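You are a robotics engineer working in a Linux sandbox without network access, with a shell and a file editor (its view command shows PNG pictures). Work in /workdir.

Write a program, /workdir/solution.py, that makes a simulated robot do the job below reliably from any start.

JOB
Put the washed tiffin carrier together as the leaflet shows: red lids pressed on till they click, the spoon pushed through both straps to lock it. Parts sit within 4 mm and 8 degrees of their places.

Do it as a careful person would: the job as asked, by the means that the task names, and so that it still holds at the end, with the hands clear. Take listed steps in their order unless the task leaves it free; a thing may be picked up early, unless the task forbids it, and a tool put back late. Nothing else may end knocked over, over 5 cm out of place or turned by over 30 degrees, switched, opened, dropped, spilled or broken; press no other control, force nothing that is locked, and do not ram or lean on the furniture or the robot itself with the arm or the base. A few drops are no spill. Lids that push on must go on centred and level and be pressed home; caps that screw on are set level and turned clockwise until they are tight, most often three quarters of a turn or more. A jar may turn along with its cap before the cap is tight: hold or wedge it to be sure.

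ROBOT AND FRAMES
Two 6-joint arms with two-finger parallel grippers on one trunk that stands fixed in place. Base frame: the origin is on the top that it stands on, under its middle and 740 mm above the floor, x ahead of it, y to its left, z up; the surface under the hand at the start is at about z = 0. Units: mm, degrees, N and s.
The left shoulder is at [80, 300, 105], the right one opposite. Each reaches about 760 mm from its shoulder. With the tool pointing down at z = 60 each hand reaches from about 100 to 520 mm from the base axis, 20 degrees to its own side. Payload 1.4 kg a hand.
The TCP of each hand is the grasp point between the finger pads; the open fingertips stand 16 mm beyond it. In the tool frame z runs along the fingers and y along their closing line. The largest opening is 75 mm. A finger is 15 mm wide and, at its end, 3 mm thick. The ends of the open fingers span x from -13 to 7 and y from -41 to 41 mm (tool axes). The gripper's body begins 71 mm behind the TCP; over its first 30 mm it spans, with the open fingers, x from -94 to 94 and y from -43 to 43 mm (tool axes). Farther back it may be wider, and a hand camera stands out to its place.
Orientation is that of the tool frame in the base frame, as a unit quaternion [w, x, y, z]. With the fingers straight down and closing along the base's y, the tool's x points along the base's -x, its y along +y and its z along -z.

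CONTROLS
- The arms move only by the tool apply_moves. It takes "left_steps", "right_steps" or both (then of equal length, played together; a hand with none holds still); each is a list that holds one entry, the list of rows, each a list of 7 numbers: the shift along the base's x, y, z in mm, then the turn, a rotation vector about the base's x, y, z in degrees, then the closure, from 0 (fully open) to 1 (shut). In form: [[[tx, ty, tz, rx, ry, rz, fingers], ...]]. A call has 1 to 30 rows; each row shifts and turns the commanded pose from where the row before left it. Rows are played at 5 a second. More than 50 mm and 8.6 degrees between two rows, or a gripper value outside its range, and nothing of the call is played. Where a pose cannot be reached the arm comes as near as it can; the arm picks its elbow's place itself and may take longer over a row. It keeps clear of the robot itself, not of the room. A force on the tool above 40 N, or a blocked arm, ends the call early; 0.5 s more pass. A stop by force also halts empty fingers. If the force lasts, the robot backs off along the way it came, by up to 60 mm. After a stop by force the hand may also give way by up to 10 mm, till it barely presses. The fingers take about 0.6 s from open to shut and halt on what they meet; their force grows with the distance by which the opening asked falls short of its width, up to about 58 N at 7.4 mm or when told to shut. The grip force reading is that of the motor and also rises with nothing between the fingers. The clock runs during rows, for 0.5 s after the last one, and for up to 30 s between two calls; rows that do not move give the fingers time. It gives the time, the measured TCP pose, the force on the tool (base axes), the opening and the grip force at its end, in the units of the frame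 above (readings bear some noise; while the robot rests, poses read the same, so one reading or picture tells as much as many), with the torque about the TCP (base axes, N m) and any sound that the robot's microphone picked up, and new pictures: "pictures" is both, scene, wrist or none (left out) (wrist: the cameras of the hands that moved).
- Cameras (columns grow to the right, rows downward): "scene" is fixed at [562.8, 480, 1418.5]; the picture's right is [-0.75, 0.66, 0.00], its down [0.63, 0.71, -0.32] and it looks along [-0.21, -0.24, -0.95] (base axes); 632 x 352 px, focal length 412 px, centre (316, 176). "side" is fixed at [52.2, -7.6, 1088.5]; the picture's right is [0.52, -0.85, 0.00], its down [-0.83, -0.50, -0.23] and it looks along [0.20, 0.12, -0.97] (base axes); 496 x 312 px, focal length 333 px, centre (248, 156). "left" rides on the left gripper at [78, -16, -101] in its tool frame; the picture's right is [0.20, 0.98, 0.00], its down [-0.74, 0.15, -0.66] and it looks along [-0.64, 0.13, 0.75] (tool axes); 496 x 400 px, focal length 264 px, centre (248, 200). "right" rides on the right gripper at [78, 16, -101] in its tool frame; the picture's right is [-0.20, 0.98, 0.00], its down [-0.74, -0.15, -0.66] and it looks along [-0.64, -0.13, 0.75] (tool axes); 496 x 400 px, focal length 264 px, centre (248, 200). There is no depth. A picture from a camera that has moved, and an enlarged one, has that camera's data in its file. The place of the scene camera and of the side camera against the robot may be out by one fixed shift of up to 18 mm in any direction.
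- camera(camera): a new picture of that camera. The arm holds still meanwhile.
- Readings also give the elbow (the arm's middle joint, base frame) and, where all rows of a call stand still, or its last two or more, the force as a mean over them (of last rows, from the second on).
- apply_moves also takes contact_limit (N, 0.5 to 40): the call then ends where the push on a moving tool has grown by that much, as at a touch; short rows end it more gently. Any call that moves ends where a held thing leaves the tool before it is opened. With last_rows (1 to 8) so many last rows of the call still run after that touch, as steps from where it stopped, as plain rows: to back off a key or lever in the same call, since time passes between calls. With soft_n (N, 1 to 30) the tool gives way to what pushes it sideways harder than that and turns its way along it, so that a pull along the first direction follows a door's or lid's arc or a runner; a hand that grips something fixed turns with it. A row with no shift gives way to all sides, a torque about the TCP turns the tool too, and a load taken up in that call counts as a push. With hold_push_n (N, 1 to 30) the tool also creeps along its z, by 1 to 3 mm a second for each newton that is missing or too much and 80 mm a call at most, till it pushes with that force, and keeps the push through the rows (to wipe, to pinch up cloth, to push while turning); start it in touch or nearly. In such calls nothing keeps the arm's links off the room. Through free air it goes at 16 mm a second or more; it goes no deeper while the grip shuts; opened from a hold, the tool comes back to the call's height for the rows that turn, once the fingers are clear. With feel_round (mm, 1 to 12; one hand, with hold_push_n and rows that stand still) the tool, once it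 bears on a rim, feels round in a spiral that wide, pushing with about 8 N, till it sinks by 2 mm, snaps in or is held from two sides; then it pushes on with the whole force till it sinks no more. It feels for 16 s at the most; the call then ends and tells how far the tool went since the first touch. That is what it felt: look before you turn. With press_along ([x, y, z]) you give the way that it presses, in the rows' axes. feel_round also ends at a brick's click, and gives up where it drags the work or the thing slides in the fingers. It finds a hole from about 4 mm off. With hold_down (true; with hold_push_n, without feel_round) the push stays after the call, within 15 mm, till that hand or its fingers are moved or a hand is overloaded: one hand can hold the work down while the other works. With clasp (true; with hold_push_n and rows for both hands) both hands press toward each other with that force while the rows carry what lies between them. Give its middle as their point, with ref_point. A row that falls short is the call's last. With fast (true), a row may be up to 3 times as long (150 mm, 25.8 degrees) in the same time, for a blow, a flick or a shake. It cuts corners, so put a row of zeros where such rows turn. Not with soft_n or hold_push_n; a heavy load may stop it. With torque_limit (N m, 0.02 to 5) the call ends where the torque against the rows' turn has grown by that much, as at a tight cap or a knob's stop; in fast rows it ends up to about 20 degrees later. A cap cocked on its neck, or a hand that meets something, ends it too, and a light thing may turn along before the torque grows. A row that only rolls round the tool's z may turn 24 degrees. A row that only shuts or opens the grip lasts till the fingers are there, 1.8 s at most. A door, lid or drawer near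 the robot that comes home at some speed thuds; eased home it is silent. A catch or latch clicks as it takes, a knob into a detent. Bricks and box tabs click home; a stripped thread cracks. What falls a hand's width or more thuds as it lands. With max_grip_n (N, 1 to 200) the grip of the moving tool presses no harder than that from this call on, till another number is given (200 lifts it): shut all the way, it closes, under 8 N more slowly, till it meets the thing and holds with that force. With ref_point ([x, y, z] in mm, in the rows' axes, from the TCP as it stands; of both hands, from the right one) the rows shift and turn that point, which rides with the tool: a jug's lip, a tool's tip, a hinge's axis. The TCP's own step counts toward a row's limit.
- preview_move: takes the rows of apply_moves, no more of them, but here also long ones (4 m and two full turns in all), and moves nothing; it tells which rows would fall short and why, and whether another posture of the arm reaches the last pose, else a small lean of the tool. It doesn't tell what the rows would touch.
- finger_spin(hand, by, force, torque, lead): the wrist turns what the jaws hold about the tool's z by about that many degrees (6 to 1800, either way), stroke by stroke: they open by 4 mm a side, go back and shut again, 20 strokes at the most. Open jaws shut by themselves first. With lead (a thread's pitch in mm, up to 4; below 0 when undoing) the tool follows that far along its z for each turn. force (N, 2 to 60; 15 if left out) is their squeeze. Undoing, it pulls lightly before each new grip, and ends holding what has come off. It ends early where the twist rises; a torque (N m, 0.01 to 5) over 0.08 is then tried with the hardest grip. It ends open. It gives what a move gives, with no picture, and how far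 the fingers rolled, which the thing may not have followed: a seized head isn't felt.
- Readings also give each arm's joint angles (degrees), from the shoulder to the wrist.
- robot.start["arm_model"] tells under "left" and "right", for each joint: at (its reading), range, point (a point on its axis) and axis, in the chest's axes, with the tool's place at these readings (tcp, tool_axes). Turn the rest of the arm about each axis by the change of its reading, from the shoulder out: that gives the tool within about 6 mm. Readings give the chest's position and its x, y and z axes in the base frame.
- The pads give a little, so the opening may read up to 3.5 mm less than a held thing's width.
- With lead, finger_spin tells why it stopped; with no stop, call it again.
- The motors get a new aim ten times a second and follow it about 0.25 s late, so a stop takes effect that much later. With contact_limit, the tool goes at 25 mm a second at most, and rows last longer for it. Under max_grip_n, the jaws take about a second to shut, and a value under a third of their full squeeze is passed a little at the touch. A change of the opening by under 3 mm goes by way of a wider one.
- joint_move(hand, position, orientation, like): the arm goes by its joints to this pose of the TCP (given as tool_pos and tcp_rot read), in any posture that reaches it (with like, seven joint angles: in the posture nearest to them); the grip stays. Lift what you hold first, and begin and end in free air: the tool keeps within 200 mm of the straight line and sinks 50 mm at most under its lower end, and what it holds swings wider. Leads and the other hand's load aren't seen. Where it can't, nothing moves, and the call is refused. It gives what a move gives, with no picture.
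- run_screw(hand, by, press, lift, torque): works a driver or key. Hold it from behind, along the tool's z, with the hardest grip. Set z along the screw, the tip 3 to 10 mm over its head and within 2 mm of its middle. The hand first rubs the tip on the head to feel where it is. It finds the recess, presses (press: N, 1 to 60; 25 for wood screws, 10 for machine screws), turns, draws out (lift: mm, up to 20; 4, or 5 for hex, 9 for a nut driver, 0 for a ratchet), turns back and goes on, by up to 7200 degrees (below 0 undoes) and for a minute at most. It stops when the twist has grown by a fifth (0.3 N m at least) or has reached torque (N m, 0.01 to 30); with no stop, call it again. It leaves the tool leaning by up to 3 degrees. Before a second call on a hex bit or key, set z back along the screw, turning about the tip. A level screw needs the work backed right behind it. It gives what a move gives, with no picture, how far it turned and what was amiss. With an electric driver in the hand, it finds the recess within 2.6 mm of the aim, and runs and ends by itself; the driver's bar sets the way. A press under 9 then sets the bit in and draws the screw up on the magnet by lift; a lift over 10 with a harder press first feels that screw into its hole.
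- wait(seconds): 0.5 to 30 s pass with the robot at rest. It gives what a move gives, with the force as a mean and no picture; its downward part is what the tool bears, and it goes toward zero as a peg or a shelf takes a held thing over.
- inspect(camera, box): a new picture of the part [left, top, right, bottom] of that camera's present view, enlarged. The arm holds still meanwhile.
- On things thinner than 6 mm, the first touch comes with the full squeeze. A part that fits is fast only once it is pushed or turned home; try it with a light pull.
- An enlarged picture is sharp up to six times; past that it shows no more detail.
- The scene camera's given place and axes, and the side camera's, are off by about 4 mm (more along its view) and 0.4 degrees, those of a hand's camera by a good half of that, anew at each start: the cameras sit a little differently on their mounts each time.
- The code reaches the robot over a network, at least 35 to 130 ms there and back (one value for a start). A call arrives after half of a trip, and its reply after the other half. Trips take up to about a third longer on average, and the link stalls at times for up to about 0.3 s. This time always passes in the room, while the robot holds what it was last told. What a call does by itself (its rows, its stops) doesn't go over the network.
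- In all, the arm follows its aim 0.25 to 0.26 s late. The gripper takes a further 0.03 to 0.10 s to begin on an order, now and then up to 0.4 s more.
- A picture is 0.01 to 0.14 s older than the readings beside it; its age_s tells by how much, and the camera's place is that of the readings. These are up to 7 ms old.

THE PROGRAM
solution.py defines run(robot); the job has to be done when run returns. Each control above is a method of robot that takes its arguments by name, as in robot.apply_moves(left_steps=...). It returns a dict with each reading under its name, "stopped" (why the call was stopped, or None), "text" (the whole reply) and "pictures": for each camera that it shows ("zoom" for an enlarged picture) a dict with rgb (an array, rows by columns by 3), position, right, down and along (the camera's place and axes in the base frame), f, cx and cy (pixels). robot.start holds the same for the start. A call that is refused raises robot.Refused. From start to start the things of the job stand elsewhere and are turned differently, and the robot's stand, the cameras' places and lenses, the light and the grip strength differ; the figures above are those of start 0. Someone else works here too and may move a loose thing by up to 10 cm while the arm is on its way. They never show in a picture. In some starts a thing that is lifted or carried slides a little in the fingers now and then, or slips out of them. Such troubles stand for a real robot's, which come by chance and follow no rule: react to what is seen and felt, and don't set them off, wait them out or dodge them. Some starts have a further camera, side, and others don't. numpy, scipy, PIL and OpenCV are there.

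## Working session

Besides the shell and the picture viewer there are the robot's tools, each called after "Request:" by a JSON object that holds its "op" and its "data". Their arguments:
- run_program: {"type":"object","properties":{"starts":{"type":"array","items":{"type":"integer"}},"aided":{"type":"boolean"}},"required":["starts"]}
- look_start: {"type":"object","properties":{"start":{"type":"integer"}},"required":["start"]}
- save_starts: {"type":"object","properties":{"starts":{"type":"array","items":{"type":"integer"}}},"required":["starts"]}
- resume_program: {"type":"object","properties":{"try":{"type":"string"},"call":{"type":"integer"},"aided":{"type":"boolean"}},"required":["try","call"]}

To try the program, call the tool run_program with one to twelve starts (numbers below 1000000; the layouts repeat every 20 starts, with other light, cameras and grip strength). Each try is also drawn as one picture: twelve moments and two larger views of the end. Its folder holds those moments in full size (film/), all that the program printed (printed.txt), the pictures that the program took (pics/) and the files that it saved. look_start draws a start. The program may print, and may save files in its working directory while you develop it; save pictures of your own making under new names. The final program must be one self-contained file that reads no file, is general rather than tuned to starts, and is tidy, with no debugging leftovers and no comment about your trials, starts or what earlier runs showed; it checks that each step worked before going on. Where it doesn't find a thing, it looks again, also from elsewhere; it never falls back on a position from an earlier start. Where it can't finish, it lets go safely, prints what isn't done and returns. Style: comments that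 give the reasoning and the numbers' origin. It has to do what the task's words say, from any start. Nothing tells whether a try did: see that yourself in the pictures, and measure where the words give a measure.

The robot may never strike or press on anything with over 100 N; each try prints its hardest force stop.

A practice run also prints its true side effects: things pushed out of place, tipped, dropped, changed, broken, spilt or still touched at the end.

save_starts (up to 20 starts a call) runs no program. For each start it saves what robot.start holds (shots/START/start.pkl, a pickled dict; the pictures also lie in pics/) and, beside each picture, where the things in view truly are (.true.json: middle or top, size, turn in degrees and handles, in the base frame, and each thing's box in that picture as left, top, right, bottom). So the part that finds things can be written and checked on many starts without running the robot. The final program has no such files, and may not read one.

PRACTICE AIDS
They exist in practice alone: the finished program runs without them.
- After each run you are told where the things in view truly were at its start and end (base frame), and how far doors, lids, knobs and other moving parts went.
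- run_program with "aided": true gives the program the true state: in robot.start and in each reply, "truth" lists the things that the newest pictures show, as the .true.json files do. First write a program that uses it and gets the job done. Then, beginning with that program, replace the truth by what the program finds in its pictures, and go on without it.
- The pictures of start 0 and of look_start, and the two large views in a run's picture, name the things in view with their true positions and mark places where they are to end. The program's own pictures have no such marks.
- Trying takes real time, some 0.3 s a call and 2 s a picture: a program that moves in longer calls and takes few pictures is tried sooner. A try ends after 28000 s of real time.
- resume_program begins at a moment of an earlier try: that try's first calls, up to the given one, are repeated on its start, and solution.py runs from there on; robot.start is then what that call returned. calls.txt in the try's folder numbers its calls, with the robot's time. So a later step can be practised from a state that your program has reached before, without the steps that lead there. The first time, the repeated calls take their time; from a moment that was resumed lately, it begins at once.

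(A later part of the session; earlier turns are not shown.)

```bash
cd /workdir && ls && wc -l src/*.py
```

```text
__pycache__
an.py
batch.py
build.sh
cal1.py
cal2.py
cal3.py
e1.py
e10.py
e11.py
e12.py
e2.py
e3.py
e4.py
e5.py
e6.py
e7.py
e8.py
e9.py
ed.py
explib.py
feas.py
gl.py
hz.py
k0.py
kin.py
lg.sh
meas.py
mont.py
pics
runs
shots
solution.py
src
start0
sv.py
tmp
vs.py
vt.py
   160 src/a_geometry.py
   200 src/b_shapes0.py
   207 src/b_shapes1.py
   231 src/c_vision.py
   101 src/d_kinds.py
    72 src/d_overview.py
   180 src/d_planning0.py
   170 src/d_tracking.py
    80 src/e_arm.py
   274 src/f_cell.py
   217 src/g_finding.py
   284 src/h_handling.py
    89 src/i_job.py
    78 src/z_debug.py
  2343 total
```

```bash
cd /workdir && cat src/a_geometry.py src/b_shapes0.py src/b_shapes1.py
```

```text
import copy
import functools
import itertools

import cv2
import numpy as np
from scipy.spatial import ConvexHull
from scipy.spatial.transform import Rotation

# ======================================================================================
# Poses (4 x 4 matrices) and the arms' kinematics
# ======================================================================================


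def rotation(vector):
    return Rotation.from_rotvec(np.radians(vector)).as_matrix()


def rotation_vector(matrix):
    return np.degrees(Rotation.from_matrix(matrix[..., :3, :3]).as_rotvec())


def pose(place=(0, 0, 0), turn=(0, 0, 0)):
    """A pose from a place and a rotation vector (or a rotation matrix)."""
    result = np.eye(4)
    result[:3, :3] = turn if np.ndim(turn) == 2 else rotation(turn)
    result[:3, 3] = place
    return result


def upright(x, y, z, yaw=0.0):
    return pose((x, y, z), (0, 0, yaw))


def shifted(frame, shift):
    """The pose moved along the axes of the frame that it is given in."""
    result = frame.copy()
    result[..., :3, 3] += shift
    return result


def nudged(frame, step):
    """The pose after a small step (shift, rotation vector) in its own axes."""
    return frame @ pose(step[:3], step[3:])


def step_between(a, b):
    """The step that nudges pose a into pose b."""
    relative = inverse(a) @ b
    return np.concatenate([relative[:3, 3], rotation_vector(relative)])


def inverse(frame):
    return np.linalg.inv(frame)


def carry(frame, points):
    """Points given in the axes of a pose (or of a stack of poses), in the outer axes."""
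    points = np.asarray(points, float)
    if frame.ndim == 2:
        return points @ frame[:3, :3].T + frame[:3, 3]
    return points @ np.swapaxes(frame[..., :3, :3], -1, -2) + frame[..., None, :3, 3]


def yaw_of(frame):
    return np.degrees(np.arctan2(frame[1, 0], frame[0, 0]))


def lean_of(frame):
    return np.degrees(np.arccos(np.clip(frame[2, 2], -1, 1)))


def wrapped(angle, period=360.0):
    return (angle + period / 2) % period - period / 2


def unit(vectors):
    vectors = np.asarray(vectors, float)
    return vectors / (np.linalg.norm(vectors, axis=-1, keepdims=True) + 1e-12)


def norm(vectors):
    return np.sqrt(np.einsum("...i,...i", vectors, vectors))


SIDE = {"left": 1, "right": -1}
# The arm's measures, read off robot.start["arm_model"] (mm and degrees).
SHOULDER_OFFSET, UPPER_ARM, FOREARM, WRIST_LINK = 20.0, 264.0, 252.2, 74.0
ELBOW_STRAIGHT = 13.76  # the elbow's reading when upper arm and forearm are in line
TCP_FROM_WRIST = np.array([44.1, 0.0, 166.3])  # in the tool's axes, from where joints 5 and 6 cross
JOINT_LOW = np.array([-148, -88, ELBOW_STRAIGHT + 8, -88, 2, -118.0])
JOINT_HIGH = np.array([173, 118, 175, 88, 178, 118.0])
UP = np.array([0.0, 0.0, 1.0])


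def arm_foot(side):
    """The point of joint 1's axis at the shoulder's height."""
    return np.array([60.0, 300.0 * side, 105.0])


def arm_points(side, joints):
    """Shoulder, elbow, joint 4, wrist centre and the tool's pose for joint angles (or a stack)."""
    q = np.radians(np.moveaxis(np.asarray(joints, float), -1, 0))[..., None]
    out = np.cos(q[0]) * [1, 0, 0] + np.sin(-side * q[0]) * [0, 1, 0]
    across = np.cross(UP, out)

    def pitched(angle):
        return np.sin(angle) * out + np.cos(angle) * UP

    link, swing, roll = pitched(q[1] + q[2] + q[3]), side * (q[4] - np.pi / 2), -side * q[5]
    shoulder = arm_foot(side) + SHOULDER_OFFSET * out
    elbow = shoulder + UPPER_ARM * pitched(q[1])
    knuckle = elbow + FOREARM * pitched(q[1] + q[2] - np.radians(ELBOW_STRAIGHT))
    wrist = knuckle + WRIST_LINK * link
    z = np.cos(swing) * link + np.sin(swing) * across
    unrolled = np.cross(across, link)
    x = np.cos(roll) * unrolled + np.sin(roll) * np.cross(z, unrolled)
    tool = np.zeros(z.shape[:-1] + (4, 4))
    tool[..., :3, :3] = np.stack([x, np.cross(z, x), z], axis=-1)
    tool[..., :3, 3] = wrist + tool[..., :3, :3] @ TCP_FROM_WRIST
    tool[..., 3, 3] = 1
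    return shoulder, elbow, knuckle, wrist, tool


def tool_pose(side, joints):
    return arm_points(side, joints)[4]


def joints_for(side, tool):
    """The elbow-up joint angles for a tool pose (or a stack); NaN where it is too far."""
    wrist = tool[..., :3, 3] - tool[..., :3, :3] @ TCP_FROM_WRIST - arm_foot(side)
    out = unit(wrist * [1, 1, 0])
    across = np.cross(UP, out)
    x, z = tool[..., :3, 0], tool[..., :3, 2]
    swing = np.arcsin(np.clip((z * across).sum(-1), -1, 1))
    pitch = np.arctan2((z * out).sum(-1), z[..., 2]) % (2 * np.pi)
    reach = (wrist * out).sum(-1) - SHOULDER_OFFSET - WRIST_LINK * np.sin(pitch)
    rise = wrist[..., 2] - WRIST_LINK * np.cos(pitch)
    cosine = (reach ** 2 + rise ** 2 - UPPER_ARM ** 2 - FOREARM ** 2) / (2 * UPPER_ARM * FOREARM)
    bend = np.where(np.abs(cosine) <= 1, np.arccos(np.clip(cosine, -1, 1)), np.nan)
    q2 = np.arctan2(reach, rise) - np.arctan2(FOREARM * np.sin(bend), UPPER_ARM + FOREARM * np.cos(bend))
    q3 = bend + np.radians(ELBOW_STRAIGHT)
    unrolled = np.cross(across, np.sin(pitch)[..., None] * out + np.cos(pitch)[..., None] * UP)
    roll = np.arctan2((x * np.cross(z, unrolled)).sum(-1), (x * unrolled).sum(-1))
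    heading = np.arctan2(out[..., 1], out[..., 0])
    return np.degrees(np.stack([-side * heading, q2, q3, pitch - q2 - q3, np.pi / 2 + side * swing, -side * roll], -1))


def joint_room(joints):
    """Degrees left to the nearest joint limit; below zero where a pose is out of reach."""
    return np.nan_to_num(np.minimum(joints - JOINT_LOW, JOINT_HIGH - joints).min(axis=-1), nan=-99)


def hand_turn(heading, tilt):
    """The tool's pose at the origin with a level closing line.

    `heading` is the compass direction from the camera to the fingers; a positive `tilt` points the
    fingers that way, which lowers the camera.
    """
    return pose(turn=rotation((0, 0, heading)) @ rotation((0, 180 - tilt, 0)))

# ======================================================================================
# Solids and shapes: what hides things, what a hand may bump into, which edges a part shows
# ======================================================================================


def corners(xs, ys, zs):
    return np.array(list(itertools.product(xs, ys, zs)), float)


def bounds_of(points, margin=0.0):
    return np.array([points.min(axis=0) - margin, points.max(axis=0) + margin])


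def segment_gap(points, a, b):
    """Distance from points to the line from a to b."""
    share = ((points - a) * (b - a)).sum(-1) / (((b - a) ** 2).sum(-1) + 1e-9)
    return norm(points - a - np.clip(share, 0, 1)[..., None] * (b - a))


class Tube:
    """A thin upright wall, closed below if it has a floor and above if it has a roof."""

    def __init__(self, radius, low, high, floor=False, roof=False, at=(0, 0)):
        self.radius, self.low, self.high, self.at = radius, low, high, np.array([*at, 0.0])
        self.levels = [level for level, closed in ((low, floor), (high, roof)) if closed]
        self.bounds = np.array([[-radius, -radius, low], [radius, radius, high]]) + self.at

    def distance(self, points):
        out, z = np.hypot(points[:, 0] - self.at[0], points[:, 1] - self.at[1]) - self.radius, points[:, 2]
        gap = np.hypot(out, z - np.clip(z, self.low, self.high))
        for level in self.levels:
            gap = np.minimum(gap, np.hypot(np.maximum(out, 0), z - level))
        return gap

    def hides(self, points, eye):
        start = points - self.at
        ray = unit(eye - points)
        a = (ray[:, :2] ** 2).sum(1) + 1e-9
        b = (start[:, :2] * ray[:, :2]).sum(1)
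        square = b * b - a * ((start[:, :2] ** 2).sum(1) - self.radius ** 2)
        hidden = np.zeros(len(points), bool)
        length = norm(eye - points)
        for sign in (-1, 1):
            reach = (-b + sign * np.sqrt(np.maximum(square, 0))) / a
            level = start[:, 2] + reach * ray[:, 2]
            hidden |= (square > 0) & (reach > 0.3) & (reach < length) & (level > self.low) & (level < self.high)
        for level in self.levels:
            reach = (level - start[:, 2]) / np.where(np.abs(ray[:, 2]) < 1e-6, 1e-6, ray[:, 2])
            spot = start[:, :2] + reach[:, None] * ray[:, :2]
            hidden |= (reach > 0.3) & (reach < length) & (norm(spot) < self.radius)
        return hidden


class Hull:
    """The convex solid round some corner points, grown by a margin."""

    def __init__(self, points, margin=0.0):
        planes = np.unique(ConvexHull(points).equations.round(6), axis=0)
        self.normals, self.offsets = planes[:, :3], planes[:, 3] - margin
        self.bounds = bounds_of(np.asarray(points, float), margin)

    def distance(self, points):
        """Below zero inside. Outside, the farthest face and the bounds each give a safe estimate."""
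        faces = (self.normals @ points.T + self.offsets[:, None]).max(axis=0)
        return np.where(faces > 0, np.maximum(faces, norm(points - np.clip(points, *self.bounds))), faces)

    def hides(self, points, eye):
        near = points @ self.normals.T + self.offsets
        far = eye @ self.normals.T + self.offsets
        share = near / np.where(np.abs(near - far) < 1e-9, 1e-9, near - far)
        enter = np.where(near > far, share, -np.inf).max(axis=1)
        leave = np.where(near <= far, share, np.inf).min(axis=1)
        return np.maximum(enter, 0) < np.minimum(leave, 1)


class Rod:
    """A round bar with rounded ends."""

    def __init__(self, a, b, radius):
        self.a, self.b, self.radius = np.array(a, float), np.array(b, float), radius
        self.bounds = bounds_of(np.array([self.a, self.b]), radius)

    def distance(self, points):
        return segment_gap(points, self.a, self.b) - self.radius

    def hides(self, points, eye):
        ray, axis, start = unit(eye - points), self.b - self.a, points - self.a
        square = axis - ray * (ray @ axis)[:, None]  # the part of the axis that lies across the ray
        share = np.clip((start * square).sum(1) / ((square ** 2).sum(1) + 1e-9), 0, 1)
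        return segment_gap(self.a + share[:, None] * axis, points + 0.1 * self.radius * ray, eye) < self.radius


class Placed:
    """A solid that stands at a pose."""

    def __init__(self, solid, frame):
        self.inner, self.frame, self.back = solid, frame, inverse(frame)
        self.bounds = bounds_of(carry(frame, corners(*solid.bounds.T)))

    def distance(self, points):
        return self.inner.distance(carry(self.back, points))

    def hides(self, points, eye):
        return self.inner.hides(carry(self.back, points), carry(self.back, eye))


class Shape:
    """Edge points with their tangents and labels, and the solids of a part, in its own axes."""

    def __init__(self, *solids):
        self.points, self.tangents = np.zeros((0, 3)), np.zeros((0, 3))
        self.labels = np.zeros(0, "U8")
        self.solids, self.flanks = list(solids), []

    def _add(self, points, tangents, label):
        self.points = np.vstack([self.points, points])
        self.tangents = np.vstack([self.tangents, tangents])
        self.labels = np.append(self.labels, [label] * len(points))
        return self

    def circle(self, radius, z, label, at=(0, 0), spacing=3.0):
        angle = np.linspace(0, 2 * np.pi, int(2 * np.pi * radius / spacing), endpoint=False)
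        ring = np.stack([np.cos(angle), np.sin(angle), 0 * angle], axis=1)
        return self._add(ring * radius + [*at, z], np.cross(UP, ring), label)

    def line(self, *ends, label, spacing=3.0):
        for a, b in zip(np.array(ends, float), np.array(ends[1:], float)):
            count = max(1, round(norm(b - a) / spacing))
            share = (np.arange(count)[:, None] + 0.5) / count
            self._add(a + share * (b - a), np.tile(unit(b - a), (count, 1)), label)
        return self

    def block(self, xs, ys, zs, label, spacing=3.0, shortest=4.0):
        """A box with those of its edges that are long enough to be seen as lines."""
        for a, b in itertools.combinations(corners(xs, ys, zs), 2):
            if (a != b).sum() == 1 and norm(b - a) >= shortest:
                self.line(a, b, label=label, spacing=spacing)
        return self.box(xs, ys, zs)

    def box(self, xs, ys, zs):
        """A solid box, a trifle small so that it doesn't hide the edges that lie on it."""
        return self.solid(Hull(corners(xs, ys, zs), -0.15))

    def flank(self, a, b, radius, label, spacing=3.0):
        """The two outlines of a round bar from a to b; where they lie depends on the eye."""
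        self.flanks.append((np.array(a, float), np.array(b, float), radius, label, spacing))
        return self

    def solid(self, *solids):
        self.solids += solids
        return self

    def include(self, other, frame=np.eye(4)):
        """Take in the edges and solids of another shape that stands at this pose."""
        self.points = np.vstack([self.points, carry(frame, other.points)])
        self.tangents = np.vstack([self.tangents, other.tangents @ frame[:3, :3].T])
        self.labels = np.append(self.labels, other.labels)
        self.flanks += [(carry(frame, a), carry(frame, b), *rest) for a, b, *rest in other.flanks]
        return self.solid(Placed(other, frame)) if other.solids else self

    def bounds(self):
        return bounds_of(np.vstack([solid.bounds for solid in self.solids]))

    def distance(self, points):
        return functools.reduce(np.minimum, (solid.distance(points) for solid in self.solids))

    def hides(self, points, eye):
        hidden = np.zeros(len(points), bool)
        for solid in self.solids:
            hidden[~hidden] = solid.hides(points[~hidden], eye)
        return hidden

    def edges_seen_from(self, eye):
        seen = Shape()._add(self.points, self.tangents, "")
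        seen.labels = self.labels
        for a, b, radius, label, spacing in self.flanks:
            axis = unit(b - a)
            toward = (eye - a) - axis * ((eye - a) @ axis)
            share = radius / max(norm(toward), 1.01 * radius)
            for side in (-1, 1):
                out = radius * (share * unit(toward) + side * np.sqrt(1 - share ** 2) * np.cross(axis, unit(toward)))
                seen.line(a + out, b + out, label=label, spacing=spacing)
        keep = ~self.hides(seen.points, eye)
        return seen.points[keep], seen.tangents[keep], seen.labels[keep]


def balls_round(solid, slack):
    """Balls (x, y, z, radius) that cover a solid and stand out of it by about `slack`."""
    axes = [np.linspace(low, high, int((high - low) / slack * 1.5) + 2) for low, high in solid.bounds.T]
    grid = np.stack(np.meshgrid(*axes), axis=-1).reshape(-1, 3)
    depth = -solid.distance(grid)
    order = np.argsort(-depth)[:(depth > -slack / 3).sum()]
    grid, depth, balls = grid[order], depth[order], []
    while len(grid):
        balls.append([*grid[0], depth[0] + slack])
        left = norm(grid - grid[0]) > depth[0] + 1.4 * slack
        grid, depth = grid[left], depth[left]
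    return np.array(balls)

# ======================================================================================
# The parts, the room and the hand. All measures are in mm and were taken from close-up
# pictures. A part's origin is the middle of its foot, and its x runs along the strap line.
# ======================================================================================

BOTH = (-1, 1)
STRAP_IN, STRAP_OUT, STRAP_TOP = 65.3, 68.0, 184.0
WINDOW_LOW, WINDOW_HIGH = 167.0, 173.0
TIN_RADIUS, TIN_INSIDE = 60.0, 57.4
TIN_FOOT, TIN_FLOOR = 5.0, 4.0  # the narrow foot that nests in the tier below; the floor's level
WELL_TIN, DEEP_TIN = 48.0, 57.0  # heights
WELL = 29.5  # the two wells lie this far to either side of the strap line
POT_HEIGHT, POT_LID_HEIGHT, POT_LID_SKIRT = 30.0, 10.5, 7.0
DIVIDER_HEIGHT, GROOVE_TOP = 28.0, 30.0
TRAY_FLOOR, TRAY_RIM, SPOON_REST = 4.0, 10.0, 10.0


def frame_shape():
    shape = Shape(Tube(59.9, 0, 7.5), Tube(58.6, 3.8, 7.5, floor=True))
    shape.circle(60.3, 7.7, "ring").circle(58.3, 7.7, "ring").circle(60.3, 0, "ring")
    for end in BOTH:
        xs = (end * STRAP_IN, end * STRAP_OUT)
        for x in xs:
            shape.line((x, -10, 4), (x, -10, 176), (x, -5, STRAP_TOP), (x, 5, STRAP_TOP), (x, 10, 176), (x, 10, 4),
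                       label="strap")
            shape.line(*[(x, y, z) for y, z in ((-6, WINDOW_LOW), (6, WINDOW_LOW), (6, WINDOW_HIGH),
                                                (-6, WINDOW_HIGH), (-6, WINDOW_LOW))], label="window", spacing=1.5)
        for side in BOTH:
            shape.line((end * 60, side * 10, 4), (end * STRAP_OUT, side * 10, 4), label="foot", spacing=1.5)
        shape.box(xs, (-10, 10), (0, WINDOW_LOW)).box(xs, (-10, -6), (166, 174)).box(xs, (6, 10), (166, 174))
        tip = np.vstack([corners(xs, (-10, 10), (WINDOW_HIGH, 176)), corners(xs, (-5, 5), [STRAP_TOP])])
        shape.solid(Hull(tip, -0.15))
    return shape


def tin_shape(height):
    """A tin with a pair of prongs on either side, which ride down the straps."""
    shape = Shape(Tube(TIN_RADIUS - 0.4, TIN_FOOT + 0.2, height - 0.15, floor=False),
                  Tube(TIN_INSIDE + 0.3, TIN_FLOOR - 0.5, height - 0.15, floor=True))
    shape.circle(TIN_RADIUS, height, "rim").circle(TIN_INSIDE, height, "rim")
    shape.circle(55.2, 2.5, "floor", spacing=6).circle(TIN_RADIUS, TIN_FOOT, "wall", spacing=6)
    shape.flank((0, 0, TIN_FOOT + 1), (0, 0, height - 1), TIN_RADIUS, "wall")
    for end, side in itertools.product(BOTH, BOTH):
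        shape.block((end * 58.7, end * 73), (side * 12.3, side * 14.7), (height - 14, height - 6), "prong", 2)
    return shape


def well_tin_shape():
    shape = tin_shape(WELL_TIN)
    for side in BOTH:
        shape.circle(24.7, 5.5, "inner", (0, side * WELL), 4).circle(26.5, 5.5, "inner", (0, side * WELL), 4)
    return shape


def deep_tin_shape():
    """Each groove is two cheeks with a stop between them; the long divider's lie on the strap line."""
    shape = tin_shape(DEEP_TIN)
    for yaw, mouth in ((0, 46), (90, 40), (180, 46), (270, 40)):
        groove = Shape().box((mouth + 7.2, 57), (-2.2, 2.2), (TIN_FLOOR, GROOVE_TOP))
        for side in BOTH:
            groove.block((mouth, 57), (side * 2.2, side * 4.6), (TIN_FLOOR, GROOVE_TOP), "inner")
        shape.include(groove, upright(0, 0, 0, yaw))
    return shape


def pot_shape():
    shape = Shape(Tube(22.1, 1.7, POT_HEIGHT - 0.2, floor=True))
    shape.circle(22.5, POT_HEIGHT, "rim", spacing=2).circle(21.3, POT_HEIGHT, "rim", spacing=2)
    return shape.circle(22.5, 1.5, "wall").flank((0, 0, 2), (0, 0, POT_HEIGHT - 1), 22.5, "wall", 2)


def pot_lid_shape():
    shape = Shape(Tube(25.6, 0.1, POT_LID_HEIGHT - 0.2, roof=True))
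    shape.circle(26, POT_LID_HEIGHT, "rim", spacing=2).circle(26, 0, "rim", spacing=2)
    return shape.flank((0, 0, 1), (0, 0, POT_LID_HEIGHT - 1), 26, "wall", 2)


def lid_shape(radius, low, high, knob, knob_low, knob_high, top):
    """A disc with a knob, whose upright side runs from knob_low to knob_high."""
    shape = Shape(Tube(radius - 0.3, low + 0.1, high - 0.2, roof=True), Tube(knob - 0.3, high, knob_high - 0.1, roof=True),
                  Tube(knob - 1.6, high, top - 0.1, roof=True))
    shape.circle(radius, high, "rim").circle(radius, low, "rim")
    shape.circle(knob, knob_low, "knob", spacing=1.5).circle(knob, knob_high, "knob", spacing=1.5)
    return shape.flank((0, 0, knob_low), (0, 0, knob_high), knob, "knob", 1.5)


def divider_shape(length, notch_up):
    half, top = length / 2, DIVIDER_HEIGHT
    open_edge, shut_edge = (top, 0) if notch_up else (0, top)
    outline = [(-half, shut_edge), (half, shut_edge), (half, open_edge), (2.1, open_edge), (2.1, top / 2),
               (-2.1, top / 2), (-2.1, open_edge), (-half, open_edge), (-half, shut_edge)]
    shape = Shape().box((-half, half), (-1.5, 1.5), (shut_edge, top / 2))
    for side in BOTH:
        shape.line(*[(x, side * 1.5, z) for x, z in outline], label="rim", spacing=2)
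        shape.box((side * 2.1, side * half), (-1.5, 1.5), (0, top))
    return shape


def handle_shape():
    shape = Shape(Placed(Tube(7.7, -49, 49, floor=True, roof=True), pose((0, 0, 48), (0, 90, 0))))
    shape.flank((-49, 0, 48), (49, 0, 48), 8, "bar").block((-75.5, 75.5), (-16, 16), (0, 4), "plate", shortest=5)
    for end in BOTH:
        slot = [(63.7, -11.3), (70, -11.3), (70, 11.3), (63.7, 11.3), (63.7, -11.3)]
        shape.line(*[(end * x, y, 4) for x, y in slot], label="slot", spacing=2)
        shape.include(Shape().circle(8, 0, "bar", spacing=2), pose((end * 49, 0, 48), (0, 90, 0)))
        for side in BOTH:
            leg = [(end * 50, side * 13, 4), (end * 50, side * 13, 19), (end * 44, side * 2, 44)]
            for a, b in zip(leg, leg[1:]):
                shape.flank(a, b, 2, "leg", 5).solid(Rod(a, b, 1.6))
    return shape


SPOON_TIP, SPOON_BOWL = -100.5, 80.5


def spoon_shape():
    """The spoon's x runs from its tip to its bowl, and z = 0 is the underside of its shaft."""
    shape, edge = Shape(), [(SPOON_TIP, 0), (SPOON_TIP, 2), (-96.5, 4.5), (15, 4.5), (61, 3)]
    for side, z in itertools.product(BOTH, (0, 3)):
        shape.line(*[(x, side * y, z) for x, y in edge], label="shaft", spacing=3)
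    shape.solid(Hull([(x, side * y, z) for x, y in edge for side in BOTH for z in (0, 3)], -0.15))
    angle = np.linspace(0, 2 * np.pi, 37)
    ring = np.stack([SPOON_BOWL + 20 * np.cos(angle), 13.5 * np.sin(angle), 0 * angle], axis=1)
    return shape.line(*ring, label="bowl").solid(Hull(np.vstack([ring[::3], ring[::3] * (1, 0.5, 1) + 3 * UP,
                                                                 ring[::3] * (1, 0.5, 1) - 3 * UP]), -0.5))


def finger_shape(side):
    """One finger, with y = 0 at its pad: a flat fin that is straight on the camera's side."""
    sections = [(16, -5, 3), (-14, -34, 8), (-37, -62, 17.5), (-44, -94, 20.5), (-56, -94, 25.5), (-72, -94, 25.5)]
    rings = [corners((7, far), (0, side * thickness), [z]) for z, far, thickness in sections]
    return Shape(*[Hull(np.vstack(rings[a:b])) for a, b in ((0, 2), (1, 3), (2, 6))])


def finger_edges(opening, side):
    """What a hand's own camera sees of its fingers; the two differ a little at their roots."""
    shape = Shape()
    outer = {-1: [(6, 25.3, -55.9), (6.1, 25.2, -64)], 1: [(5.6, 23.6, -50.8), (4.6, 24.6, -71)]}
    inner = [(5, 0, 12.9), (-5.1, 0, 12.8), (-20, 0.2, -4), (-36.7, 1.4, -22), (-49.4, 2.3, -36)]
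    for finger in BOTH:
        for edge in ([(6, 0, 12.9), (6, 2.7, 12.9), (6.2, 7.5, -14.1)] + outer[finger], inner):
            shape.line(*[(x, side * finger * (opening / 2 + y), z) for x, y, z in edge], label="finger")
    return shape


def camera_mount(side):
    """The hand camera's pose in the tool's axes, as the robot's description gives it."""
    axes = [[0.2031 * side, -0.7384, -0.6431], [0.9792, 0.1534 * side, 0.133 * side], [0, -0.6567, 0.7542]]
    return pose((78, -16.3 * side, -101), Rotation.from_matrix(axes).as_matrix())


RAIL = Hull(corners((-94, 12), (-43, 43), (-86, -66)))


def palm_shape(side):
    """The rail, the motors and the camera on its stalk."""
    camera = (84, -16 * side, -110)
    shape = Shape(RAIL).box((-94, -73), (-30, 30), (-100, -82))
    return shape.solid(Rod((-44, 0, -110), (-44, 0, -166), 35), Rod((-20, 0, -114), camera, 6), Rod(camera, camera, 17))


def holder_shape():
    """The two cheeks between which a divider stands."""
    return Shape().box((-20, 20), (1.8, 6), (0, 11)).box((-20, 20), (-6, -1.8), (0, 11))


def rests_shape():
    """The two blocks on which the spoon lies, in the spoon's axes."""
    return Shape().box((-63, -57), (-15, 15), (-SPOON_REST, 0)).box((52, 58), (-15, 15), (-SPOON_REST, 0))


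def tray_shape(x, y):
    """A tray that reaches this far from its middle; its corners are rounded."""
    shape = Shape().box((-x, x), (-y, y), (0, TRAY_FLOOR))
    for side in BOTH:
        for inward in (0, 3):
            shape.line(*corners([side * (x - inward)], (20 - y, y - 20), [TRAY_RIM]), label="rim", spacing=10)
            shape.line(*corners((20 - x, x - 20), [side * (y - inward)], [TRAY_RIM]), label="rim", spacing=10)
        shape.box((side * (x - 4), side * x), (-y, y), (0, TRAY_RIM)).box((-x, x), (side * (y - 4), side * y), (0, TRAY_RIM))
    return shape


# The work corner, from the middle of the leaflet's foot: the leaflet (A3, leaning back by 25
# degrees), the three walls, and the point midway between the two trays. The corner is told from
# the trays, so the side walls are taken 10 mm nearer than they are.
LEAFLET = np.array([(0, -210, 0), (0, 210, 0), (125, 210, 268), (125, -210, 268)], float)
WALL_AHEAD, WALL_ASIDE = 200.0, 590.0
BETWEEN_TRAYS = np.array([-180.0, -10.0, 0.0])


def room_shape():
    far = 2000
    shape = Shape(Hull(np.vstack([LEAFLET, LEAFLET * (1, 1, 0) + (10, 0, 0)]), -0.15))
    shape.box((-far, far), (-far, far), (-100, 0)).box((WALL_AHEAD, far), (-far, far), (0, far))
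    for side in BOTH:
        shape.box((-far, far), (side * WALL_ASIDE, side * far), (0, far))
    return shape


def stand_solids():
    """The robot's camera pole, which leans back, and the arms' feet, in the base frame."""
    solids = [Tube(52, 0, 40, roof=True), Rod((0, 0, 0), (0, 0, 100), 40), Rod((0, 0, 60), (-110, 0, 540), 28)]
    for side in BOTH:
        solids += [Hull(corners((24, 96), (side * 200, side * 400), (0, 20))),
                   Tube(45, 0, 60, roof=True, at=(60, side * 300))]
    return solids
```

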